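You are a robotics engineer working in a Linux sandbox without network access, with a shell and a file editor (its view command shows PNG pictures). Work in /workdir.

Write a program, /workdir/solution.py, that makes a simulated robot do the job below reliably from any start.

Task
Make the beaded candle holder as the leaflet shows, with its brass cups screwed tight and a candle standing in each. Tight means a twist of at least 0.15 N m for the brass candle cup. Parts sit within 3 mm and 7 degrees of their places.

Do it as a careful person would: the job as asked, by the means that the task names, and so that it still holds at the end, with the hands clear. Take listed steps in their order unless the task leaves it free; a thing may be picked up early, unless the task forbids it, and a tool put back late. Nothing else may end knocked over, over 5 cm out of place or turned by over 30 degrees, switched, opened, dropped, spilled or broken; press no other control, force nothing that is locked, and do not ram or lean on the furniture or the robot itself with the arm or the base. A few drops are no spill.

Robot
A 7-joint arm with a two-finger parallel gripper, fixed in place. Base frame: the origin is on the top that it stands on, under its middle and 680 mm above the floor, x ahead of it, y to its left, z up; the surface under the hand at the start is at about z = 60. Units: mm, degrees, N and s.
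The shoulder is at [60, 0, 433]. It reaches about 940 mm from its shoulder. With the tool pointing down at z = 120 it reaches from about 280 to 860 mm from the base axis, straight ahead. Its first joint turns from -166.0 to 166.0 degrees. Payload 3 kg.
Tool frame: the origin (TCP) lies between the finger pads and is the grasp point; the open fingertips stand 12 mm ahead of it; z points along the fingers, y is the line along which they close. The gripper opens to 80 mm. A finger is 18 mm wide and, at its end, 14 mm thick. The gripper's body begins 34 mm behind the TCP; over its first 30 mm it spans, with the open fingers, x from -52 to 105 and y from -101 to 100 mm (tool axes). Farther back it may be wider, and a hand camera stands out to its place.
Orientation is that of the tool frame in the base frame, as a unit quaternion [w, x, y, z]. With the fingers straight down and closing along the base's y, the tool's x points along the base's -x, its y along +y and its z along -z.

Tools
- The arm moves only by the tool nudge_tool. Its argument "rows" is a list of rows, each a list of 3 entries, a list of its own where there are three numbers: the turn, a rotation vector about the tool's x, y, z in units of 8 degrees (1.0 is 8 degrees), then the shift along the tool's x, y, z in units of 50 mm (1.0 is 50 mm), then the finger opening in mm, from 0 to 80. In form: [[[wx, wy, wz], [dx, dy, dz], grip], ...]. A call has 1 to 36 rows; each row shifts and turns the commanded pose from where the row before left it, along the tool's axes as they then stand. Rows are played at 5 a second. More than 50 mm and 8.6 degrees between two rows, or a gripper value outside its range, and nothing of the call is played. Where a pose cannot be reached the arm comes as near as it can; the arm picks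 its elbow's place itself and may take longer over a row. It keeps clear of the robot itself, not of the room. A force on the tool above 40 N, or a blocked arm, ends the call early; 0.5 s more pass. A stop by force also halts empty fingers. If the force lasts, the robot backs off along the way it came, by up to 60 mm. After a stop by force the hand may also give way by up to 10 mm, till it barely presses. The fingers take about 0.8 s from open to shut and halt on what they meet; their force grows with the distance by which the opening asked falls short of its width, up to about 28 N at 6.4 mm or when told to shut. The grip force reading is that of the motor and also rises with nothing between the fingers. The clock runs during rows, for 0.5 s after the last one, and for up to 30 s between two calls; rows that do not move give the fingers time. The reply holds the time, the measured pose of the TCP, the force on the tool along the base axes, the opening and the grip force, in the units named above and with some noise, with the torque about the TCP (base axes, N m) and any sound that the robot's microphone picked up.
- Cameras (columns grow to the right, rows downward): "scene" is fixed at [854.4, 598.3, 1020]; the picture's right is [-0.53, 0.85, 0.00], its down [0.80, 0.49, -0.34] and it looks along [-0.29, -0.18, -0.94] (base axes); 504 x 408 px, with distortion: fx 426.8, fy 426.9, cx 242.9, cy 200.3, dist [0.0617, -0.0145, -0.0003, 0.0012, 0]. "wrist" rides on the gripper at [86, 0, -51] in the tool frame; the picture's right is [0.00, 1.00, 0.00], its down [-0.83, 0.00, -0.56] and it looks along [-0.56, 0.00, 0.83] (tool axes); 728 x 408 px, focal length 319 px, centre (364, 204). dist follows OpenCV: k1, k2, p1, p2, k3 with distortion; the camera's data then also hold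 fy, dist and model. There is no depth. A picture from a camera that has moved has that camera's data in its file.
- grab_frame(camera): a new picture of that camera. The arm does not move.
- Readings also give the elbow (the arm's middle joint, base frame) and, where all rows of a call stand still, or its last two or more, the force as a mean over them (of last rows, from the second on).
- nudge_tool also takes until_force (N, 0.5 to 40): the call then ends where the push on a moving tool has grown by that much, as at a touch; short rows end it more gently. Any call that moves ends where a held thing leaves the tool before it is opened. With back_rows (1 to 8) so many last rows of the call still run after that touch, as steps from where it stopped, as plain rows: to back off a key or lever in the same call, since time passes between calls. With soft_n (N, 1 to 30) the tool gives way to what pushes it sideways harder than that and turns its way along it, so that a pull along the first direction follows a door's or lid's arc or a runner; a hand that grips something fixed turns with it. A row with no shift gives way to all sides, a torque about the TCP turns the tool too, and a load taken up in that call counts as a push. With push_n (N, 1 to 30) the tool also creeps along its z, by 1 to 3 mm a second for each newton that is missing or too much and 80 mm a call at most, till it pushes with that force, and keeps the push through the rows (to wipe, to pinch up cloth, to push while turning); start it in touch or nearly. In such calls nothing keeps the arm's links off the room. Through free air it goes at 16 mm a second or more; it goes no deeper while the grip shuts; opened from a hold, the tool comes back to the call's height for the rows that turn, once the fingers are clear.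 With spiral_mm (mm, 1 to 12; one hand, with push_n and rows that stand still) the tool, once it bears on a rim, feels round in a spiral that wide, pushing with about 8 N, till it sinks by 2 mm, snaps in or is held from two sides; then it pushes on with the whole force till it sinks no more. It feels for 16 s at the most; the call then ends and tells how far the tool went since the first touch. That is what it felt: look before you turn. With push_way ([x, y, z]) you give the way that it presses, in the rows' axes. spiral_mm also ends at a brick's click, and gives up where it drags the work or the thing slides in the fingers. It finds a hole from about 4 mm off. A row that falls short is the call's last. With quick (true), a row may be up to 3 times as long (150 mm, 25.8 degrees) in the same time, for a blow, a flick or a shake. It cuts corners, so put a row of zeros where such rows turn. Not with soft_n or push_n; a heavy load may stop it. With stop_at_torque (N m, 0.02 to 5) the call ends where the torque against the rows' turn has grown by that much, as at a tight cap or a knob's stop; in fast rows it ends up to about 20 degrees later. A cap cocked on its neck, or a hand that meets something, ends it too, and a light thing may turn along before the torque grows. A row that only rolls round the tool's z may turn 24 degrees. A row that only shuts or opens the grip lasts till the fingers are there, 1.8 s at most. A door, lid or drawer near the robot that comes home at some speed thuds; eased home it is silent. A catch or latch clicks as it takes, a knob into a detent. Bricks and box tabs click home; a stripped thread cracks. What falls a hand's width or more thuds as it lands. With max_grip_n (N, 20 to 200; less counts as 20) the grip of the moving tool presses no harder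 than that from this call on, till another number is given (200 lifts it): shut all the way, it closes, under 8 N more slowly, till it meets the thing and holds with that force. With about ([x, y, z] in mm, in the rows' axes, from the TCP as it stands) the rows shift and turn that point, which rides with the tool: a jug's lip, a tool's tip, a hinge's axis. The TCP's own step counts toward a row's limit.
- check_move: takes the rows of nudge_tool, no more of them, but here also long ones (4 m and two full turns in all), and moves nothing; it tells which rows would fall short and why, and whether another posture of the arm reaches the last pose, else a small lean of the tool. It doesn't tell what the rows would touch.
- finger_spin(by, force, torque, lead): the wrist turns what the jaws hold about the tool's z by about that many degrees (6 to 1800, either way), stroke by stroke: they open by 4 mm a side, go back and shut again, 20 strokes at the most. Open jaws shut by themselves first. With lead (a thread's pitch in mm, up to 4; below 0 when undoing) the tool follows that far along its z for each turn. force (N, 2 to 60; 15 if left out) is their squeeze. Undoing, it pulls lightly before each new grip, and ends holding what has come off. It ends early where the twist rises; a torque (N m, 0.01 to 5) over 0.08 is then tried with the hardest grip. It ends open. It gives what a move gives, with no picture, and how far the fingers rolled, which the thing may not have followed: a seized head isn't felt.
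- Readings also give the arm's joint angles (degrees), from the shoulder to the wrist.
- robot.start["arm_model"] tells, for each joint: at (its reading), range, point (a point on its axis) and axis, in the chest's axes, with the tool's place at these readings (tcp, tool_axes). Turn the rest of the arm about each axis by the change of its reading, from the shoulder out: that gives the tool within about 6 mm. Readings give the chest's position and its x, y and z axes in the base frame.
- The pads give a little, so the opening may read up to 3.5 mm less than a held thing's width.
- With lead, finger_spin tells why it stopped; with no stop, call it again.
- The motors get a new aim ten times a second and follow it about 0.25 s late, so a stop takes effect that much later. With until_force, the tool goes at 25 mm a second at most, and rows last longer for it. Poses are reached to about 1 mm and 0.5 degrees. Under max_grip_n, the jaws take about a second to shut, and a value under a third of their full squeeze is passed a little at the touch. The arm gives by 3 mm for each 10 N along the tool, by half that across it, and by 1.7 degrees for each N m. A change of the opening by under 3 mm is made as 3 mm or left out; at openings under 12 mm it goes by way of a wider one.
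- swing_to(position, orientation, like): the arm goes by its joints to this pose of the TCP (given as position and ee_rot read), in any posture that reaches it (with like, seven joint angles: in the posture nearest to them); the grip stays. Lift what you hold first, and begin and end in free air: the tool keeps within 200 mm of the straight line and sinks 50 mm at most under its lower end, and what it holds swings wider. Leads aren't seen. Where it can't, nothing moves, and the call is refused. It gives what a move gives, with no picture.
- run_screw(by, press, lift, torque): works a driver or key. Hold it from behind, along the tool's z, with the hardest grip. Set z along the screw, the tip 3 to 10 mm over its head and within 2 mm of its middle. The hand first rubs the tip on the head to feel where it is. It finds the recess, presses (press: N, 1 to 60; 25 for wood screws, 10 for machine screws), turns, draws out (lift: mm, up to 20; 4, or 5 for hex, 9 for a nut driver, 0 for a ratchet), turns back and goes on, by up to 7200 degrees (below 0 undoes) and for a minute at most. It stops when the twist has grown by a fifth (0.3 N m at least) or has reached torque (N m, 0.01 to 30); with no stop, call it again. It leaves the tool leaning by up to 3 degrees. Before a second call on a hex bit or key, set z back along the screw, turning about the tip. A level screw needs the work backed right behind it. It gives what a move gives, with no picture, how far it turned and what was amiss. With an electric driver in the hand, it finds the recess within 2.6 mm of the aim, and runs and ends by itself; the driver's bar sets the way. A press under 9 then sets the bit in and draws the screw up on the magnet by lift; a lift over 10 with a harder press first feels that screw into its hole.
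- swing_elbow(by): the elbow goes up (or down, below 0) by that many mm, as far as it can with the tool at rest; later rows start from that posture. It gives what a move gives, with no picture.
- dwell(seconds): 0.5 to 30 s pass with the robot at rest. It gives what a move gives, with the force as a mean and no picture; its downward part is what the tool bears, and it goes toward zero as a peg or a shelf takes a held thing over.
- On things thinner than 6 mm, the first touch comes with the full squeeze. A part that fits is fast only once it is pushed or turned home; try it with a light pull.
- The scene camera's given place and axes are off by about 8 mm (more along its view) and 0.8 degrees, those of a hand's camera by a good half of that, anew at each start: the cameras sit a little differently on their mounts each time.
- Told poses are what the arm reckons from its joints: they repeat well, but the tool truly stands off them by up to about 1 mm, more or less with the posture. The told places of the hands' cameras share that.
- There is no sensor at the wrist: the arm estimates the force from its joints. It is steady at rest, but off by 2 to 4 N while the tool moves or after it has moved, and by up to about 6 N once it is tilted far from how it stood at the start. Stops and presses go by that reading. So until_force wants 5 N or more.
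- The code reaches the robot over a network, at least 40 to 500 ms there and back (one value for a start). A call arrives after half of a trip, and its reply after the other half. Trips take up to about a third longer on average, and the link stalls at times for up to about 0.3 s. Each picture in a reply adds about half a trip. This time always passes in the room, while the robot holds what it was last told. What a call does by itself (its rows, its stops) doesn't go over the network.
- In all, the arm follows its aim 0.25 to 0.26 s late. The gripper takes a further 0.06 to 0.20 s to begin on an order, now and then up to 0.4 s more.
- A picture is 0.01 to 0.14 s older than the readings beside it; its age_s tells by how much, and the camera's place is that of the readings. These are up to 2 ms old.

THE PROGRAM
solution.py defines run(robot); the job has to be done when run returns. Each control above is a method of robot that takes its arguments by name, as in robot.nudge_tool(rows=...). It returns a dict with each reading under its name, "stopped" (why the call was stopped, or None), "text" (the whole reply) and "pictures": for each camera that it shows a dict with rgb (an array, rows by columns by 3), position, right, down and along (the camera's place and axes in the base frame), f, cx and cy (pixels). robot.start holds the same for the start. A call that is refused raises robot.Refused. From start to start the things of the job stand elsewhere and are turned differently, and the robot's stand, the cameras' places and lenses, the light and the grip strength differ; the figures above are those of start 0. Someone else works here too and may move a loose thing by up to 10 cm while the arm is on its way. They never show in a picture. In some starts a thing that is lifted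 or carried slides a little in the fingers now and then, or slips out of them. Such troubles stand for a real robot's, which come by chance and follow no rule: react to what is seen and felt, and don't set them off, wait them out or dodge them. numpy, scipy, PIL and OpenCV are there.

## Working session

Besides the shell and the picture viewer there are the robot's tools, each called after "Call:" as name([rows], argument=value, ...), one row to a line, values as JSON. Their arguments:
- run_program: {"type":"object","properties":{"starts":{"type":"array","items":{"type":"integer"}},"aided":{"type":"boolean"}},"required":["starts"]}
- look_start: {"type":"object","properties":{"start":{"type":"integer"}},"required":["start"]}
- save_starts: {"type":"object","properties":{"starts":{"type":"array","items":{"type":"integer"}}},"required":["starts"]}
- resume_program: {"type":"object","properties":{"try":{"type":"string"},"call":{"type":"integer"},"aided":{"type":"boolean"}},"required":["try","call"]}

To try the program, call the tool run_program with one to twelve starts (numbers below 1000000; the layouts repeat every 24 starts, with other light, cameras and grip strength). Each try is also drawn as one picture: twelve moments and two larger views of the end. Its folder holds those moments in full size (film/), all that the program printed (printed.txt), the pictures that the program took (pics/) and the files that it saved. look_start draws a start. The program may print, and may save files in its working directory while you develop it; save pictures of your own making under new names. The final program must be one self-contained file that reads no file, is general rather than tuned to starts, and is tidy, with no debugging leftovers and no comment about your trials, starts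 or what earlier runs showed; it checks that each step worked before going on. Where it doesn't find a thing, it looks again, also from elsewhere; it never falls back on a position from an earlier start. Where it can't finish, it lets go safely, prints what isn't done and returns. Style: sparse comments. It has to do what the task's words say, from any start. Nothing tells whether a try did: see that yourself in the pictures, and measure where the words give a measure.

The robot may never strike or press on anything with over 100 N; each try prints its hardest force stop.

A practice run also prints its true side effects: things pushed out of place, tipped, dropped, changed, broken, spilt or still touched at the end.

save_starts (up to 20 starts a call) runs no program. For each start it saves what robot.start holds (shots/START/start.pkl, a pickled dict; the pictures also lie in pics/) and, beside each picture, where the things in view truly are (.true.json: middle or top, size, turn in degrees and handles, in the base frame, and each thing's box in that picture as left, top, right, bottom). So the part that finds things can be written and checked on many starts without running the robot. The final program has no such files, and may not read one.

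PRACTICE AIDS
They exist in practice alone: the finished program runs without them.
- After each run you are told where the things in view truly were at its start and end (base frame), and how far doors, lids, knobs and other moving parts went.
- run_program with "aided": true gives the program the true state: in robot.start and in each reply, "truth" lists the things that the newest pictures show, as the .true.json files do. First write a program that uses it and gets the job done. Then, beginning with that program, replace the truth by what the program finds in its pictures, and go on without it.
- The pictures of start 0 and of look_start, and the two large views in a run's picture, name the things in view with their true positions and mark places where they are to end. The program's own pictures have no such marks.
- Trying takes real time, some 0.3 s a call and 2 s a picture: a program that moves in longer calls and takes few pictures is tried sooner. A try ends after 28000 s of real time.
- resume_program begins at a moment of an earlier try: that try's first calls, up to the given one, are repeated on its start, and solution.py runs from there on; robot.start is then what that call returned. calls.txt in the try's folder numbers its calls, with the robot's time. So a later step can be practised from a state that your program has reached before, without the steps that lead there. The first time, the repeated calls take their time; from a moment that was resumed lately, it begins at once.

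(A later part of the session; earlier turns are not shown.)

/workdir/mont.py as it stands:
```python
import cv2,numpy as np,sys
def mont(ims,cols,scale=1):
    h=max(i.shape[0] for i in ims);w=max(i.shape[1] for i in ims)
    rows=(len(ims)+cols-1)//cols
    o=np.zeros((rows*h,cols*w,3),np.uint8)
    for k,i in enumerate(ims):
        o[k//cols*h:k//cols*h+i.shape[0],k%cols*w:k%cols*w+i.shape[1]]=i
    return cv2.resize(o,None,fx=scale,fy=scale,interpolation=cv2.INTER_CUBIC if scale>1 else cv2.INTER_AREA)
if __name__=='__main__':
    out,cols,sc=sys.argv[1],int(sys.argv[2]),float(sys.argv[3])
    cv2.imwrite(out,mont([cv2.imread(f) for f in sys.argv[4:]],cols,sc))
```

```bash
cd /workdir/runs/009_start15; cut -c1-200 printed.txt | grep -v "^grip\|^   q\|^swing\|^down" | head -24; python3 -c "
import numpy as np; np.set_printoptions(precision=1,suppress=True,linewidth=200); D=np.load('quant.npy'); print(D[:30,3:6].std(0),D[:30,3:6].mean(0)); print(D[:6]);print(D[30:])"
```

```text
      truth ['teal drum bead', [348.0, 264.0, 196.0], -6.0, 15, [179.0, 213.0]]
hover p [466.8 230.  101.8] e [-0.2  0.  -0.2] r [-0.1  0.3 -0.1] F [0.3, -0.3, -1.2] Tz 0.12 w 29.7  clk 72.0 
      truth ['teal drum bead', [467.0, 230.0, 98.0], -50.0, 0, [86.0, 110.0]]
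insert p [467.4 230.3  42. ] e [0.4 0.3 0. ] r [ 0.   0.3 -0.1] F [0.9, 0.3, 0.0] Tz 0.27 w 29.7  clk 77.8 
      truth ['teal drum bead', [468.0, 230.0, 38.0], -50.0, 0, [26.0, 50.0]]
      truth ['teal drum bead', [467.0, 231.0, 36.0], -49.0, 0, [24.0, 48.0]]
      truth ['teal drum bead', [310.0, 198.0, 196.0], -5.0, 15, [179.0, 213.0]]
hover p [623.1 229.9 102. ] e [ 0.1 -0.1  0. ] r [-0.3 -0.1 -0.1] F [0.2, 0.2, -1.1] Tz 0.27 w 29.7  clk 97.2 
      truth ['teal drum bead', [623.0, 229.0, 98.0], -49.0, 0, [86.0, 110.0]]
insert p [622.7 229.9  68.3] e [-0.3 -0.1 26.3] r [-0.1  0.2 -0.1] F [0.5, 0.4, -0.2] Tz 0.2 w 29.7 stopped in row 16: the force on the tool changed by as much as was ask clk 101.4 
      truth ['teal drum bead', [623.0, 230.0, 64.0], -49.0, 0, [52.0, 76.0]]
spiral p [611.5 231.3  66.2] e [-11.2   1.4  -2.1] r [-0.   1.3  0.3] F [1.0, -3.6, 8.2] Tz 0.22 w 29.4  clk 113.2 {'mean force': [0.44, -0.71, 6.98], 'the tool went since the first touch': [-10.3, 0.
      truth ['teal drum bead', [613.0, 231.0, 62.0], -49.0, 0, [50.0, 74.0]]
      truth ['teal drum bead', [613.0, 231.0, 36.0], -49.0, 0, [24.0, 48.0]]
      truth ['wooden ball bead', [342.0, 193.0, 197.0], -5.0, 15, [177.0, 218.0]]
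hover p [545.4 229.8 160.4] e [ 0.4 -0.2  0.4] r [-0.2 -0.1  0. ] F [0.7, -1.2, -0.9] Tz 0.13 w 32.5  clk 131.1 
      truth ['wooden ball bead', [546.0, 229.0, 157.0], -50.0, 0, [142.0, 172.0]]
insert p [546.4 229.9 143.3] e [ 1.4 -0.1 43.3] r [-0.2 -0.1  0.1] F [2.2, -0.8, -1.0] Tz 0.17 w 32.5 stopped in row 10: the force on the tool changed by as much as was ask clk 134.1 
      truth ['wooden ball bead', [548.0, 230.0, 141.0], -48.0, 9, [123.0, 159.0]]
spiral p [552.4 232.4  62.5] e [  6.    2.5 -80.8] r [-0.3  5.2  0.5] F [0.7, 1.4, -0.8] Tz 0.13 w 31.9  clk 143.7 {'mean force': [2.11, 0.47, 2.47], 'the tool went since the first touch': [6.1, 2.4, 
      truth ['wooden ball bead', [555.0, 232.0, 60.0], -52.0, 52, [33.0, 88.0]]
      truth ['wooden ball bead', [568.0, 238.0, 40.0], -83.0, 101, [14.0, 65.0]]
      truth ['pink saucer bead', [335.0, 121.0, 194.0], -5.0, 15, [180.0, 209.0]]
hover p [467.2 230.4 101.9] e [ 0.2  0.4 -0.1] r [-0.1 -0.2 -0.3] F [-0.8, -0.1, -0.4] Tz 0.11 w 39.5  clk 162.6 
[0.3 0.3 0.3] [ 0.1  0.1 -0. ]
[[  0.3  -0.3   1.3  -0.2   0.5  -0.4  15.6  16.2  -0.5 137.    0.3  26.8  14.8   0.    0.    0. ]
 [  0.2  -1.1   0.7   0.6   0.1   0.2  15.4  16.2  -0.5 136.9   0.4  26.9  14.6   0.    0.    0. ]
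 [  2.6   1.9  -1.4  -0.1   0.4  -0.4  15.7  16.9  -0.5 136.4   0.3  26.7  15.    0.    0.    0. ]
 [ -2.5  -1.2   0.1  -0.2   0.1   0.4  15.5  15.9  -0.5 137.6   0.3  26.5  14.7   0.    0.    0. ]
 [ -4.7  -0.4  -2.5   0.1   0.3  -0.   15.6  16.2  -0.5 137.8   0.3  26.1  14.9   0.    0.    0. ]
 [ -1.5  -1.1  -0.6   0.5   0.3  -0.1  15.5  16.3  -0.5 137.2   0.3  26.5  14.7   0.    0.    0. ]]
[[  0.    0.    0.    0.1  -0.6  -0.8  15.4  16.4  -0.4 137.    0.2  26.6  14.8   0.    0.    0. ]
 [  0.    0.2   0.   -0.4  -0.4  -0.4  15.4  16.3  -0.4 137.1   0.2  26.6  14.8   0.    0.    0. ]
 [  0.    0.4   0.   -0.5  -0.4  -0.1  15.4  16.3  -0.4 137.1   0.2  26.6  14.8   0.    0.    0. ]
 [  0.    0.6   0.    0.    0.2  -0.2  15.5  16.4  -0.4 136.9   0.2  26.7  14.9   0.    0.    0. ]
 [  0.    0.8   0.    0.   -0.1  -0.2  15.5  16.4  -0.4 136.9   0.2  26.7  14.9   0.    0.    0. ]
 [  0.    1.    0.    0.   -0.3  -0.2  15.5  16.4  -0.4 136.9   0.2  26.7  14.9   0.    0.    0. ]
 [  0.    1.2   0.    0.   -0.5  -0.2  15.5  16.4  -0.4 136.9   0.2  26.7  14.9   0.    0.    0. ]
 [  0.    1.4   0.    0.   -0.7  -0.2  15.5  16.4  -0.4 136.9   0.2  26.7  14.9   0.    0.    0. ]
 [  0.    1.6   0.    0.5   0.2  -0.2  15.5  16.5  -0.3 136.8   0.2  26.8  15.    0.    0.    0. ]
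 [  0.    1.8   0.    0.5  -0.1  -0.3  15.5  16.5  -0.3 136.8   0.2  26.7  15.    0.    0.    0. ]
 [  0.    2.    0.   -0.4   0.2  -0.1  15.6  16.4  -0.3 137.    0.2  26.7  15.1   0.    0.    0. ]
 [  0.    2.2   0.   -0.4   0.   -0.1  15.6  16.4  -0.3 137.    0.2  26.7  15.1   0.    0.    0. ]
 [  0.    2.4   0.   -0.4  -0.2  -0.1  15.6  16.4  -0.3 137.    0.2  26.7  15.1   0.    0.    0. ]
 [  0.    2.6   0.   -0.4  -0.4  -0.1  15.6  16.4  -0.3 137.    0.2  26.7  15.1   0.    0.    0. ]
 [  0.    2.8   0.   -0.1   0.2  -0.1  15.7  16.5  -0.3 136.8   0.2  26.7  15.2   0.    0.    0. ]
 [  0.    3.    0.    0.   -0.1  -0.1  15.7  16.5  -0.3 136.8   0.2  26.7  15.2   0.    0.    0. ]
 [  0.    3.   -0.5  -0.1  -0.1   0.4  15.7  16.5  -0.3 136.8   0.2  26.7  15.2   0.    0.    0. ]
 [  0.    3.   -1.    0.2  -0.1  -0.4  15.6  16.6  -0.3 136.8   0.2  26.6  15.2   0.    0.    0. ]
 [  0.    3.   -1.5   0.2  -0.1   0.2  15.7  16.6  -0.3 136.8   0.2  26.6  15.2   0.    0.    0. ]
 [  0.    3.   -2.    0.2   0.1  -0.4  15.6  16.8  -0.3 136.8   0.2  26.5  15.2   0.    0.    0. ]
 [  0.    3.   -2.5   0.2   0.1   0.1  15.6  16.8  -0.3 136.8   0.2  26.5  15.2   0.    0.    0. ]
 [  0.    3.   -3.    0.1  -0.1  -0.4  15.6  16.9  -0.3 136.8   0.2  26.3  15.2   0.    0.    0. ]
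 [  0.    3.   -3.5   0.1  -0.1   0.2  15.6  16.9  -0.3 136.8   0.2  26.3  15.2   0.    0.    0. ]
 [  0.    3.   -4.   -0.1  -0.2  -0.5  15.6  17.1  -0.3 136.8   0.2  26.2  15.2   0.    0.    0. ]
 [  0.    3.   -4.5   0.   -0.2   0.1  15.6  17.1  -0.3 136.8   0.2  26.2  15.2   0.    0.    0. ]
 [  0.    3.   -5.    0.    0.1  -0.5  15.6  17.2  -0.3 136.7   0.2  26.1  15.2   0.    0.    0. ]
 [  0.    3.   -5.5   0.1   0.1   0.1  15.6  17.2  -0.3 136.7   0.2  26.1  15.2   0.    0.    0. ]
 [  0.    3.   -6.   -0.1  -0.2  -0.5  15.6  17.4  -0.3 136.7   0.2  25.9  15.2   0.    0.    0. ]
 [  0.    3.   -6.5   0.   -0.2   0.2  15.6  17.4  -0.3 136.7   0.2  25.9  15.2   0.    0.    0. ]
 [  0.    3.   -7.    0.    0.   -0.6  15.6  17.5  -0.3 136.7   0.2  25.8  15.2   0.    0.    0. ]]
```

```bash
cd /workdir; ls; ls dev runs; cat dev/a_kin.py
```

```text
crop.py
dev
mont.py
pics
runs
shots
solution.py
start0
v
dev:
a_kin.py
hand.py
kin0.py
lib0.py
lib1.py
meas.py
meas2.py
t_reach.py
x15.npy

runs:
003_start15
004_start15
005_start15
006_start20
007_start15
008_start15
009_start15
import cv2
import numpy as np
from scipy.spatial.transform import Rotation

UP = np.array([0.0, 0.0, 1.0])


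def unit(v):
    return v / np.linalg.norm(v, axis=-1, keepdims=True)


def wrap(angle, period=360.0):
    return (angle + period / 2) % period - period / 2


def heading(v):
    return float(np.degrees(np.arctan2(v[1], v[0])))


def turn(axis, angle):
    c, s = np.cos(np.radians(angle)), np.sin(np.radians(angle))
    i, j = (axis + 1) % 3, (axis + 2) % 3
    m = np.eye(3)
    m[i, i], m[i, j], m[j, i], m[j, j] = c, -s, s, c
    return m


def from_rotvec(v):
    return Rotation.from_rotvec(v, degrees=True).as_matrix()


def to_rotvec(m):
    return Rotation.from_matrix(m).as_rotvec(degrees=True)


def facing(yaw, tilt=0.0):
    """Tool axes with the camera looking towards yaw and the fingers leaning that way by tilt."""
    return turn(2, yaw) @ turn(1, -tilt) @ np.diag([-1.0, 1.0, -1.0])


def yaw_tilt(rot):
    yaw = heading(rot[:, 1]) - 90
    ahead = turn(2, yaw)[:, 0]
    return yaw, float(np.degrees(np.arctan2(rot[:, 2] @ ahead, -rot[2, 2])))


# ---------------------------------------------------------------- the arm and its room

SHOULDER = np.array([60.0, 0.0, 433.0])
LINKS = [(0, 0, 0), (0, 0, -90), (0, 316, 90), (82.5, 0, 90), (-82.5, 384, -90), (0, 0, 90), (88, 0, 90)]
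LIMITS = np.array([[-164, 164], [-99, 99], [-164, 164], [6, 174], [-164, 164], [-33, 179], [-209, 119]])
UPPER, FORE = np.hypot(316, 82.5), np.hypot(384, 82.5)
UPPER_BEND, FORE_BEND = np.arctan2(82.5, 316), np.arctan2(82.5, 384)
# link, two ends in its frame, radius
CAPSULES = [(2, (0, 0, -316), (0, 0, -70), 57), (2, (0, 0, -70), (82, 50, 0), 56),
            (3, (0, 0, -57), (0, 0, 57), 56), (3, (0, 0, 50), (-82, 100, 0), 56),
            (4, (0, 0, -260), (0, 0, -200), 56), (4, (0, 0, -200), (0, 80, -60), 42),
            (4, (0, 80, -60), (0, 80, 0), 50), (5, (0, 0, 0), (88, 10, 0), 52),
            (6, (0, 0, -30), (0, 0, 62), 46)]
# low and high corners in the tool frame
HAND = np.array([[(-21, -101, -60), (21, 101, -34)], [(-30, -103, -145), (30, 103, -60)],
                 [(-52, -18, -77), (-21, 18, -36)], [(78, -14, -80), (114, 14, -43)],
                 [(21, -6, -98), (86, 6, -62)]], float)


def link_frames(joints):
    q = joints
    place, rot, frames = SHOULDER, np.eye(3), []
    for (a, d, twist), angle in zip(LINKS, (q[0], q[1], q[2], -q[3], q[4], 180 - q[5], q[6] + 45)):
        place = place + rot[:, 0] * a
        rot = rot @ turn(0, twist)
        place = place + rot[:, 2] * d
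        rot = rot @ turn(2, angle)
        frames.append((place, rot))
    return frames


def solve_joints(place, rot):
    """The posture for a tool pose with the elbow as upright as the joints allow, or None."""
    def dot(a, b):
        return (a * b).sum(-1, keepdims=True)

    def angle_about(axis, a, b):
        return np.degrees(np.arctan2(dot(np.cross(a, b), axis), dot(a, b)))

    q7 = np.tile(np.arange(LIMITS[6, 0] + 4, LIMITS[6, 1] - 3, 1.0), 2)[:, None]
    side = np.repeat([1.0, -1.0], len(q7) // 2)[:, None]
    z7 = rot[:, 2]
    x6 = -np.cos(np.radians(q7)) * rot[:, 0] + np.sin(np.radians(q7)) * rot[:, 1]
    z6 = np.cross(z7, x6)
    line = place - 207 * z7 - 88 * x6 - SHOULDER
    span = np.linalg.norm(line, axis=1, keepdims=True)
    line = line / span
    with np.errstate(invalid="ignore", divide="ignore"):
        at_shoulder = np.arccos((UPPER ** 2 + span ** 2 - FORE ** 2) / (2 * UPPER * span)) + UPPER_BEND
        at_wrist = np.arccos((FORE ** 2 + span ** 2 - UPPER ** 2) / (2 * FORE * span)) + FORE_BEND
        along = dot(line, z6)
        across = unit(z6 - along * line)
        share = along / np.tan(at_wrist) / np.sqrt(1 - along ** 2)
        out = share * across + side * np.sqrt(1 - share ** 2) * np.cross(line, across)
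        z3 = np.cos(at_shoulder) * line + np.sin(at_shoulder) * out
        z5 = np.cos(at_wrist) * line - np.sin(at_wrist) * out
        z4 = np.cross(line, out)
        flip = np.sign(dot(z3[:, :2], line[:, :2]))
        q1 = np.arctan2(flip * z3[:, 1:2], flip * z3[:, :1])
        z2 = np.hstack([-np.sin(q1), np.cos(q1), 0 * q1])
        q = np.hstack([np.degrees(q1), flip * np.degrees(np.arccos(z3[:, 2:])), angle_about(z3, -z2, z4),
                       np.degrees(at_shoulder + at_wrist), angle_about(z5, z4, z6),
                       wrap(angle_about(z6, z7, z5) - 70) + 70, q7])
        swivel = np.degrees(np.arccos(np.clip(dot(out, unit(UP - line[:, 2:] * line)), -1, 1)))[:, 0]
        ok = ((q > LIMITS[:, 0] + 2) & (q < LIMITS[:, 1] - 2)).all(1) & (swivel < 50) & (abs(q[:, 4]) < 120)
    if not ok.any():
        return None
    return q[ok][np.argmin(swivel[ok] + 0.1 * abs(q[ok, 4]))]


def hand_boxes(opening):
    half = opening / 2
    fingers = [[(-9, half, -6), (9, half + 14.5, 12)], [(-10, half + 6, -14), (10, half + 20, -6)],
               [(-11, half + 9, -34), (11, half + 27, -14)]]
    fingers = np.array(fingers, float)
    return np.concatenate([HAND, fingers, np.sort(fingers * [1, -1, 1], axis=1)])


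def hand_gap(place, rot, opening, points, floor):
    boxes = hand_boxes(opening)
    middle, half = boxes.mean(1), (boxes[:, 1] - boxes[:, 0]) / 2
    gap = (place[2] + middle @ rot[2] - half @ abs(rot[2])).min() - floor
    local = (points - place) @ rot
    local = local[(abs(local - (30, 0, -65)) < (130, 150, 125)).all(1)]
    if len(local):
        d = abs(local[:, None] - middle) - half
        gap = min(gap, (np.linalg.norm(np.maximum(d, 0), axis=2) + np.minimum(d.max(2), 0)).min())
    return gap


def arm_gap(joints, points):
    frames, gap = link_frames(joints), np.inf
    for link, a, b, radius in CAPSULES:
        origin, rot = frames[link]
        a, ab = origin + rot @ a, rot @ np.subtract(b, a)
        d = points - a
        d -= np.clip(d @ ab / (ab @ ab), 0, 1)[:, None] * ab
        gap = min(gap, np.sqrt((d * d).sum(1).min()) - radius)
    return gap
```

```bash
cd /workdir; cat dev/lib1.py; cat dev/meas.py; tail -n 120 solution.py
```

```text
import time, pickle
np.set_printoptions(precision=2,suppress=True,linewidth=200)
def q2R(q): return Rotation.from_quat([q[1],q[2],q[3],q[0]]).as_matrix()
class Arm:
    def __init__(s,robot):
        s.r=robot; s.take(robot.start); s.grip=80 if s.w>78 else 0; s.sync(); s.n=0
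    def sync(s): s.cp,s.cR=s.p.copy(),s.R.copy()
    def take(s,o):
        s.o=o; s.p=np.array(o['position'],float); s.R=q2R(o['ee_rot']); s.w=o['width']; s.q=np.array(o['joint angles']); return o
    def say(s,tag,full=False):
        o=s.o; print(tag,'p',s.p,'err',s.p-s.cp,'rot',to_rotvec(s.cR.T@s.R).round(1),'F',o['contact_force'],'T',o['torque'],'w',s.w,o['gripper_force'],o['stopped'],'clk',o['clock'],{k:v for k,v in o.items() if k not in ('stopped','text','clock','position','ee_rot','contact_force','torque','width','gripper_force','joint angles','elbow','chest position','chest axes','truth','pictures',"joints allow a turn about the tool's z of")})
        if full: print('   ',o['text'].replace('\n',' | '))
    def rows(s,p,yaw=None,tilt=None,step=45):
        y0,t0=yaw_tilt(s.cR)
        if hasattr(s,'yaw'): y0=s.yaw+wrap(y0-s.yaw)
        yaw=y0 if yaw is None else yaw; tilt=t0 if tilt is None else tilt; p0=s.cp.copy(); p=np.array(p,float)
        n=max(1,int(np.ceil(max(np.linalg.norm(p-p0)/step,np.hypot(yaw-y0,tilt-t0)/7.5)))); out=[]
        for i in range(1,n+1):
            R=facing(y0+(yaw-y0)*i/n,t0+(tilt-t0)*i/n); P=p0+(p-p0)*i/n
            out.append([(to_rotvec(s.cR.T@R)/8).tolist(),(s.cR.T@(P-s.cp)/50).tolist(),float(s.grip)]); s.cp,s.cR=P,R
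        s.yaw=yaw
        return out
    def go(s,p,yaw=None,tilt=None,step=45,grip=None,tag='go',**k):
        if grip is not None: s.grip=grip
        rows=s.rows(p,yaw,tilt,step)
        for i in range(0,len(rows),36):
            o=s.take(s.r.nudge_tool(rows=rows[i:i+36],**k))
            if o['stopped']: break
        if tag!='go' or o['stopped']: s.say(tag)
        if o['stopped']: s.sync()
        return o
    def hold(s,grip,n=1,tag='grip',**k):
        s.grip=grip; o=s.take(s.r.nudge_tool(rows=[[[0,0,0],[0,0,0],grip]]*n,**k)); s.say(tag); return o
    def snap(s,name,cam='wrist'):
        o=s.r.grab_frame(camera=cam); pic=o['pictures'][cam]
        pickle.dump({'pic':dict(pic),'p':s.p,'R':s.R,'w':s.w,'truth':o.get('truth')},open(name+'.pkl','wb'))
        cv2.imwrite(name+'.png',np.asarray(pic['rgb'])[...,::-1]); s.truth=o.get('truth')
        return pic
    def near(s,p,r=40):
        for t in s.truth or []:
            if np.linalg.norm((np.array(t['centre'])-p)[:2])<r: print('      truth',{k:v for k,v in t.items() if k not in('size','box')})
    def swing(s,p,yaw,tilt=0):
        R=facing(yaw,tilt); p=np.array(p,float); q=solve_joints(p,R); qq=Rotation.from_matrix(R).as_quat(); c=s.o['clock']; q0=s.q
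        s.take(s.r.swing_to(position=p.tolist(),orientation=[qq[3],*qq[:3]],like=q.tolist())); s.cp,s.cR,s.yaw=p,R,yaw
        print('swing dq',s.q-q,'err',s.p-p,'dt %.1f'%(s.o['clock']-c),'maxdq %.0f'%abs(q-q0).max(),s.o['stopped'])
    def say(s,tag,full=False):
        o=s.o; print(tag,'p',s.p,'e',s.p-s.cp,'r',to_rotvec(s.cR.T@s.R).round(1),'F',o['contact_force'],'Tz',o['torque'][2],'w',s.w,(o['stopped'] or '')[:70],'clk',o['clock'],{k:v for k,v in o.items() if not k.startswith('stop') and k not in ('text','clock','position','ee_rot','contact_force','torque','width','gripper_force','joint angles','elbow','chest position','chest axes','truth','pictures',"joints allow a turn about the tool's z of")} or '')
        if full: print('   ',o['text'].replace('\n',' | '))
    def near(s,p,word):
        c=[t for t in s.truth or [] if word in t['name']]
        if c:
            t=min(c,key=lambda t:np.linalg.norm(np.array(t['centre'])-p)); print('      truth',[v for k,v in t.items() if k not in('size','box')]); return t
import pickle,glob,json,numpy as np,cv2,sys
from scipy.spatial.transform import Rotation as Rot
from scipy.optimize import least_squares
from scipy.ndimage import map_coordinates
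np.set_printoptions(precision=2,suppress=True,linewidth=200)
class V:
    def __init__(s,f):
        d=pickle.load(open(f,'rb')); p=d['pic']; s.name=f; s.d=d
        s.rgb=np.asarray(p['rgb']); s.C0=np.array(p['position']); s.A0=np.stack([p['right'],p['down'],p['along']],1); s.f=p['f']; s.c=np.array([p['cx'],p['cy']])
        im=cv2.GaussianBlur(s.rgb.astype(np.float32),(0,0),0.6)+8
        t=im.sum(2,keepdims=True)
        s.feat=np.concatenate([im/t*6,np.log(t)*.6],2)
    def cam(s,e): return s.C0+s.A0@e[:3], s.A0@Rot.from_rotvec(e[3:6],degrees=True).as_matrix()
    def proj(s,X,e):
        C,A=s.cam(e); Y=(X-C)@A; return Y[...,:2]/Y[...,2:]*s.f+s.c
    def edge(s,P,N,L):
        t=np.arange(-L-1,L+1.01,.5); Q=P[:,None]+t[None,:,None]*N[:,None]
        S=cv2.remap(s.feat,Q[...,0].astype(np.float32),Q[...,1].astype(np.float32),cv2.INTER_LINEAR,borderMode=cv2.BORDER_REPLICATE)
        G=np.linalg.norm(S[:,2:]-S[:,:-2],axis=2); t=t[1:-1]
        k=np.argmax((G*np.exp(-.5*(t/L)**2))[:,1:-1],1)+1; i=np.arange(len(P))
        a,b,c=G[i,k-1],G[i,k],G[i,k+1]
        ok=(b>=a)&(b>=c)&(b>.04)&(Q.min(1)>1).all(1)&(Q[...,0].max(1)<726)&(Q[...,1].max(1)<406)
        ok&=~((P[:,1]>300)&((abs(P[:,0]-364)>100)))
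        return t[k]+.25*(a-c)/np.minimum(a-2*b+c,-1e-9),ok
PH=np.linspace(0,2*np.pi,72,endpoint=False)
def rings(prof): 
    prof=np.array(prof,float); return np.stack([prof[:,:1]*np.cos(PH),prof[:,:1]*np.sin(PH),prof[:,1:]+0*PH],2).reshape(-1,3)
def ball(p): a=np.radians(np.linspace(-70,70,15)); return rings(np.c_[p[0]*np.cos(a),p[1]+p[2]*np.sin(a)])
def rrect(L,W,r,z):
    out=[]
    for k,(sx,sy) in enumerate([(1,1),(-1,1),(-1,-1),(1,-1)]):
        a=np.radians(np.linspace(0,90,10)+90*k); out+=list(np.c_[sx*(L-r)+r*np.cos(a),sy*(W-r)+r*np.sin(a),0*a+z])
    return np.array(out)
def hullpts(U,step=4):
    h=cv2.convexHull(U.astype(np.float32),returnPoints=False)[:,0]; h2=np.roll(h,-1)
    l=np.linalg.norm(U[h2]-U[h],axis=1); c=np.r_[0,np.cumsum(l)]; s=np.arange(0,c[-1],step); k=np.searchsorted(c,s,'right')-1
    w=(s-c[k])/l[k]; T=(U[h2]-U[h])[k]/l[k,None]; N=np.c_[T[:,1],-T[:,0]]
    return h[k],h2[k],w,N
shape={'teal':[14.5,2,22,24],'pink':[20,3.5,12.5,16],'wood':[16,15,16,30],'cup':[19,13,13.5,33],'base':[115,33,28,22],'candle':[11,66,4,78]}
def parts(k,p):
    if k=='teal': return [rings([(p[0],p[1]),(p[0],p[2])]),rings([(3.6,p[3]-1.5)])]
    if k=='pink': return [rings([(p[0]-1.5,p[1]-1),(p[0],p[1]+1),(p[0],p[2]-1),(p[0]-1.5,p[2]+1),(5,p[3])])]
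    if k=='wood': return [ball(p)]
    if k=='cup': return [rings([(p[0],p[1]-1.5),(p[0],p[1])]),rings([(p[2],p[3])])]
    if k=='base': return [np.r_[rrect(*p[:3],0),rrect(*p[:4])]]
    if k=='candle': return [rings([(p[0],16),(p[0],p[1]),(p[2],p[3])])]
if __name__=='__main__':
    vs=[V(f) for f in sorted(glob.glob('runs/005_start15/[bc]*.pkl')+glob.glob('runs/004_start15/[bc]*.pkl'))]
    obj=[('teal',348,265,8),('teal',271,199,8),('pink',265,127,8),('pink',337,122,8),('pink',723,323,8),('wood',342,193,8),('wood',276,271,8),('teal',354,337,8),('cup',744,108,8),('cup',737,180,8),('cup',730,252,8),('base',545,230,0),('candle',815,115,8),('candle',808,187,8),('candle',801,259,8)]
    keys=list(shape)
    x0=np.r_[np.zeros(8),np.array([o[1:3] for o in obj],float).ravel(),np.concatenate([shape[k] for k in keys])]; x=x0.copy()
    n=len(obj)
    def model(x,i):
        k=obj[i][0]; j=8+2*n+4*keys.index(k); ps=parts(k,x[j:j+4])
        if k=='base': ps=[p@Rot.from_euler('z',x[7],degrees=True).as_matrix().T for p in ps]
        return [p+[x[8+2*i],x[9+2*i],obj[i][3]+x[6]] for p in ps]
    for L in (12,8,5,3,3):
        M=[]
        for vi,v in enumerate(vs):
            C,A=v.cam(x)
            for i in range(n):
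                for j,X in enumerate(model(x,i)):
                    if ((X-C)@A[:,2]).min()<40: continue
                    U=v.proj(X,x); a,b,w,N=hullpts(U); P=U[a]*(1-w[:,None])+U[b]*w[:,None]
                    t,ok=v.edge(P,N,L)
                    if obj[i][0]=='teal' and j==1 and L>3: continue
                    if ok.sum()>5: M.append((vi,i,j,a[ok],b[ok],w[ok,None],N[ok],(P+t[:,None]*N)[ok]))
        def res(x):
            mo=[model(x,i) for i in range(n)]; cams=[v.cam(x) for v in vs]; r=[]
            for vi,i,j,a,b,w,N,Q in M:
                X=mo[i][j]; C,A=cams[vi]; Y=(X[a]*(1-w)+X[b]*w-C)@A
                r.append(((Y[:,:2]/Y[:,2:]*vs[vi].f+vs[vi].c-Q)*N).sum(1))
            return np.concatenate(r+[(x-x0)*np.r_[np.ones(8+2*n)*.1,np.ones(24)*(3 if L>5 else .3)]])
        s=least_squares(res,x,loss='cauchy',f_scale=L/5,max_nfev=15); x=s.x
        print(L,np.median(abs(s.fun)),x[:8],(x-x0)[8:8+2*n]); print({k:x[8+2*n+4*i:][:4].round(2).tolist() for i,k in enumerate(keys)})
    np.save('dev/x15.npy',x)
    for v in vs:
        im=cv2.resize(v.rgb[...,::-1],None,fx=2,fy=2,interpolation=cv2.INTER_CUBIC); C,A=v.cam(x)
        for i in range(n):
            for X in model(x,i):
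                if ((X-C)@A[:,2]).min()<40: continue
                U=v.proj(X,x); a,b,w,N=hullpts(U); P=U[a]*(1-w[:,None])+U[b]*w[:,None]
                for p in P: cv2.circle(im,tuple(np.round((p*2+.5)*8).astype(int)),6,(255,0,0),-1,cv2.LINE_AA,3)
        cv2.imwrite('v/m_'+v.name[5:8]+v.name.split('/')[-1][:-4]+'.png',im)
                       wrap(angle_about(z6, z7, z5) - 70) + 70, q7])
        swivel = np.degrees(np.arccos(np.clip(dot(out, unit(UP - line[:, 2:] * line)), -1, 1)))[:, 0]
        ok = ((q > LIMITS[:, 0] + 2) & (q < LIMITS[:, 1] - 2)).all(1) & (swivel < 50) & (abs(q[:, 4]) < 120)
    if not ok.any():
        return None
    return q[ok][np.argmin(swivel[ok] + 0.1 * abs(q[ok, 4]))]


def hand_boxes(opening):
    half = opening / 2
    fingers = [[(-9, half, -6), (9, half + 14.5, 12)], [(-10, half + 6, -14), (10, half + 20, -6)],
               [(-11, half + 9, -34), (11, half + 27, -14)]]
    fingers = np.array(fingers, float)
    return np.concatenate([HAND, fingers, np.sort(fingers * [1, -1, 1], axis=1)])


def hand_gap(place, rot, opening, points, floor):
    boxes = hand_boxes(opening)
    middle, half = boxes.mean(1), (boxes[:, 1] - boxes[:, 0]) / 2
    gap = (place[2] + middle @ rot[2] - half @ abs(rot[2])).min() - floor
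    local = (points - place) @ rot
    local = local[(abs(local - (30, 0, -65)) < (130, 150, 125)).all(1)]
    if len(local):
        d = abs(local[:, None] - middle) - half
        gap = min(gap, (np.linalg.norm(np.maximum(d, 0), axis=2) + np.minimum(d.max(2), 0)).min())
    return gap


def arm_gap(joints, points):
    frames, gap = link_frames(joints), np.inf
    for link, a, b, radius in CAPSULES:
        origin, rot = frames[link]
        a, ab = origin + rot @ a, rot @ np.subtract(b, a)
        d = points - a
        d -= np.clip(d @ ab / (ab @ ab), 0, 1)[:, None] * ab
        gap = min(gap, np.sqrt((d * d).sum(1).min()) - radius)
    return gap

import time, pickle
np.set_printoptions(precision=2,suppress=True,linewidth=200)
def q2R(q): return Rotation.from_quat([q[1],q[2],q[3],q[0]]).as_matrix()
class Arm:
    def __init__(s,robot):
        s.r=robot; s.take(robot.start); s.grip=80 if s.w>78 else 0; s.sync(); s.n=0
    def sync(s): s.cp,s.cR=s.p.copy(),s.R.copy()
    def take(s,o):
        s.o=o; s.p=np.array(o['position'],float); s.R=q2R(o['ee_rot']); s.w=o['width']; s.q=np.array(o['joint angles']); return o
    def say(s,tag,full=False):
        o=s.o; print(tag,'p',s.p,'err',s.p-s.cp,'rot',to_rotvec(s.cR.T@s.R).round(1),'F',o['contact_force'],'T',o['torque'],'w',s.w,o['gripper_force'],o['stopped'],'clk',o['clock'],{k:v for k,v in o.items() if k not in ('stopped','text','clock','position','ee_rot','contact_force','torque','width','gripper_force','joint angles','elbow','chest position','chest axes','truth','pictures',"joints allow a turn about the tool's z of")})
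        if full: print('   ',o['text'].replace('\n',' | '))
    def rows(s,p,yaw=None,tilt=None,step=45):
        y0,t0=yaw_tilt(s.cR)
        if hasattr(s,'yaw'): y0=s.yaw+wrap(y0-s.yaw)
        yaw=y0 if yaw is None else yaw; tilt=t0 if tilt is None else tilt; p0=s.cp.copy(); p=np.array(p,float)
        n=max(1,int(np.ceil(max(np.linalg.norm(p-p0)/step,np.hypot(yaw-y0,tilt-t0)/7.5)))); out=[]
        for i in range(1,n+1):
            R=facing(y0+(yaw-y0)*i/n,t0+(tilt-t0)*i/n); P=p0+(p-p0)*i/n
            out.append([(to_rotvec(s.cR.T@R)/8).tolist(),(s.cR.T@(P-s.cp)/50).tolist(),float(s.grip)]); s.cp,s.cR=P,R
        s.yaw=yaw
        return out
    def go(s,p,yaw=None,tilt=None,step=45,grip=None,tag='go',**k):
        if grip is not None: s.grip=grip
        rows=s.rows(p,yaw,tilt,step)
        for i in range(0,len(rows),36):
            o=s.take(s.r.nudge_tool(rows=rows[i:i+36],**k))
            if o['stopped']: break
        if tag!='go' or o['stopped']: s.say(tag)
        if o['stopped']: s.sync()
        return o
    def hold(s,grip,n=1,tag='grip',**k):
        s.grip=grip; o=s.take(s.r.nudge_tool(rows=[[[0,0,0],[0,0,0],grip]]*n,**k)); s.say(tag); return o
    def snap(s,name,cam='wrist'):
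        o=s.r.grab_frame(camera=cam); pic=o['pictures'][cam]
        pickle.dump({'pic':dict(pic),'p':s.p,'R':s.R,'w':s.w,'truth':o.get('truth')},open(name+'.pkl','wb'))
        cv2.imwrite(name+'.png',np.asarray(pic['rgb'])[...,::-1]); s.truth=o.get('truth')
        return pic
    def near(s,p,r=40):
        for t in s.truth or []:
            if np.linalg.norm((np.array(t['centre'])-p)[:2])<r: print('      truth',{k:v for k,v in t.items() if k not in('size','box')})
    def swing(s,p,yaw,tilt=0):
        R=facing(yaw,tilt); p=np.array(p,float); q=solve_joints(p,R); qq=Rotation.from_matrix(R).as_quat(); c=s.o['clock']; q0=s.q
        s.take(s.r.swing_to(position=p.tolist(),orientation=[qq[3],*qq[:3]],like=q.tolist())); s.cp,s.cR,s.yaw=p,R,yaw
        print('swing dq',s.q-q,'err',s.p-p,'dt %.1f'%(s.o['clock']-c),'maxdq %.0f'%abs(q-q0).max(),s.o['stopped'])
    def say(s,tag,full=False):
        o=s.o; print(tag,'p',s.p,'e',s.p-s.cp,'r',to_rotvec(s.cR.T@s.R).round(1),'F',o['contact_force'],'Tz',o['torque'][2],'w',s.w,(o['stopped'] or '')[:70],'clk',o['clock'],{k:v for k,v in o.items() if not k.startswith('stop') and k not in ('text','clock','position','ee_rot','contact_force','torque','width','gripper_force','joint angles','elbow','chest position','chest axes','truth','pictures',"joints allow a turn about the tool's z of")} or '')
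        if full: print('   ',o['text'].replace('\n',' | '))
    def near(s,p,word):
        c=[t for t in s.truth or [] if word in t['name']]
        if c:
            t=min(c,key=lambda t:np.linalg.norm(np.array(t['centre'])-p)); print('      truth',[v for k,v in t.items() if k not in('size','box')]); return t
def run(robot):
    a=Arm(robot); H=200
    def pick(n,k,x,y,z,w,yaw,tilt=0):
        a.go([a.p[0],a.p[1],max(H,a.p[2])]); a.hold(w+16); a.swing([x+40*(x<300),y,H],yaw,tilt-15*(x<350)); a.go([x,y,z+45],yaw,tilt); a.snap(n+'_pre'); q=a.q
        a.go([x,y,z],step=10,until_force=8,tag='down'); print('   q',q,a.q,solve_joints(a.p,a.R)); a.hold(0)
        assert a.w>w-4
        a.go([x,y,z+30],step=10); a.go([x+40*(x<300),y,H],yaw,tilt-15*(x<350)); a.snap(n+'_held'); a.near(a.p,k)
    def put(n,k,x,y,top,z,off,w,yaw=0,tilt=0,**kw):
        a.swing([x+off,y,H],yaw,tilt); a.go([x+off,y,top+32],tag='hover'); a.snap(n+'_hover'); a.near(a.p,k)
        a.go([x+off,y,z],step=2.5,tag='insert',**kw); a.snap(n+'_in'); a.near(a.p,k)
        if a.p[2]>z+6:
            o=a.hold(0,n=3,tag='spiral',push_n=8,spiral_mm=4); a.sync(); a.snap(n+'_sp'); a.near(a.p,k)
        a.hold(w+14); a.go([a.p[0],a.p[1],top+45]); a.snap(n+'_done'); a.near(a.p-[0,0,80],k)
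    a.swing([545,130,200],0); D=[]; rng=np.random.default_rng(0); P=np.array([545,130,200.])
    for i in range(60):
        a.go(P+(rng.normal(size=3)*2 if i<30 else [0,(i-30)*.2,0] if i<45 else [0,3,-(i-45)*.5])); D.append(np.r_[a.cp-P,a.p-a.cp,a.q,to_rotvec(a.cR.T@a.R)])
    np.save('quant.npy',D)
    pick('t1','teal',348,265,24,29,45); put('t1','teal',467,230,70,42,0,29,until_force=8)
    pick('t2','teal',271,199,24,29,45); put('t2','teal',623,230,70,42,0,29,until_force=8)
    pick('w1','wood',342,193,26,34,45); put('w1','wood',545,230,128,100,0,34,until_force=8)
    pick('p1','pink',337,122,22,41,20); put('p1','pink',467,230,70,64,0,41,until_force=8)
    pick('p2','pink',265,127,22,41,30); put('p2','pink',623,230,70,64,0,41,until_force=8)
    pick('y','yellow',282,343,23,31,55); put('y','yellow',545,230,128,100,0,31,until_force=8)
    pick('g','green',723,323,22,41,110); put('g','green',545,230,128,100,0,41,until_force=8)
    pick('w2','wood',276,271,26,34,45); put('w2','wood',545,230,128,112,0,34,until_force=8)
    pick('c1','cup',744,108,42,26,6)
    a.swing([467,230,H],0); a.go([467,230,120],tag='hover'); a.snap('c1_hover'); a.near(a.p,'cup')
    a.go([467,230,92],step=2,until_force=6,tag='seat'); a.snap('c1_seat'); a.near(a.p,'cup')
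    for i in range(3):
        a.take(robot.finger_spin(by=720,lead=1,torque=0.25)); a.say('spin',True); a.sync(); a.snap(f'c1_spin{i}'); a.near(a.p,'cup'); a.near(a.p,'base')
```

View /workdir/start0/pics/000_scene.png

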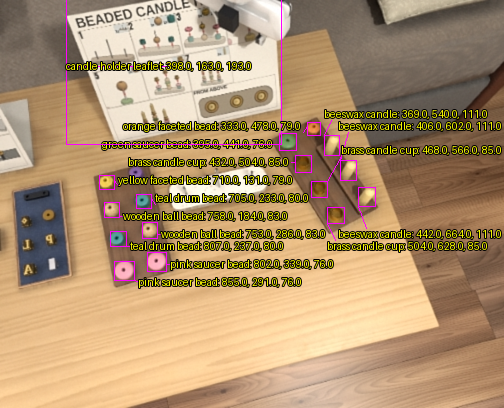

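View /workdir/start0/pics/000_wrist.png

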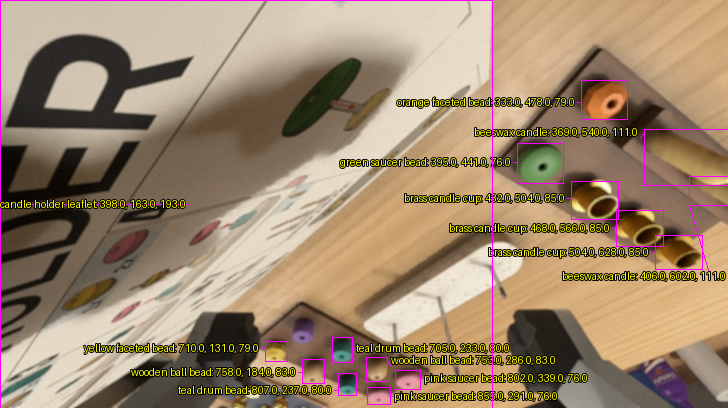

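```bash
cd /workdir; ls shots/0 shots/0/pics; python3 mont.py v/all_a.png 4 0.95 $(for i in 0 1 2 3 4 5 6 7 8 9 10 11; do ls shots/$i/pics/*scene.png; done); python3 mont.py v/all_b.png 4 0.95 $(for i in 12 13 14 15 16 17 18 19 20 21 22 23; do ls shots/$i/pics/*scene.png; done); cat shots/0/pics/000_scene.true.json | head -c 1500
```

```text
shots/0:
pics
start.pkl

shots/0/pics:
000_scene.json
000_scene.png
000_scene.true.json
000_wrist.json
000_wrist.png
000_wrist.true.json
{"time_s": 0.0, "things": [{"name": "teal drum bead", "centre": [705.0, 233.0, 80.0], "size": [30.0, 29.0, 24.0], "yaw": 138.0, "tilt": 0, "foot_top_z": [68.0, 92.0], "box": [136, 194, 151, 208]}, {"name": "pink saucer bead", "centre": [855.0, 291.0, 76.0], "size": [41.0, 39.0, 16.0], "yaw": 138.0, "tilt": 0, "foot_top_z": [68.0, 84.0], "box": [114, 261, 134, 280]}, {"name": "wooden ball bead", "centre": [753.0, 286.0, 83.0], "size": [34.0, 32.0, 30.0], "yaw": 138.0, "tilt": 0, "foot_top_z": [68.0, 98.0], "box": [142, 222, 157, 238]}, {"name": "yellow faceted bead", "centre": [710.0, 131.0, 79.0], "size": [32.0, 30.0, 22.0], "yaw": 138.0, "tilt": 0, "foot_top_z": [68.0, 90.0], "box": [99, 175, 114, 189]}, {"name": "green saucer bead", "centre": [395.0, 441.0, 76.0], "size": [41.0, 39.0, 16.0], "yaw": 150.0, "tilt": 0, "foot_top_z": [68.0, 84.0], "box": [279, 133, 296, 150]}, {"name": "wooden ball bead", "centre": [758.0, 184.0, 83.0], "size": [34.0, 32.0, 30.0], "yaw": 138.0, "tilt": 0, "foot_top_z": [68.0, 98.0], "box": [104, 202, 119, 217]}, {"name": "teal drum bead", "centre": [807.0, 237.0, 80.0], "size": [30.0, 29.0, 24.0], "yaw": 138.0, "tilt": 0, "foot_top_z": [68.0, 92.0], "box": [110, 231, 126, 246]}, {"name": "pink saucer bead", "centre": [802.0, 339.0, 76.0], "size": [41.0, 39.0, 16.0],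 "yaw": 138.0, "tilt": 0, "foot_top_z": [68.0, 84.0], "box": [147, 252, 166, 271]}, {"name": "beeswax candle", "centre": [442.0, 664.0, 111.0], "size": [22.0, 22.0, 86.0], "yaw": 150
```

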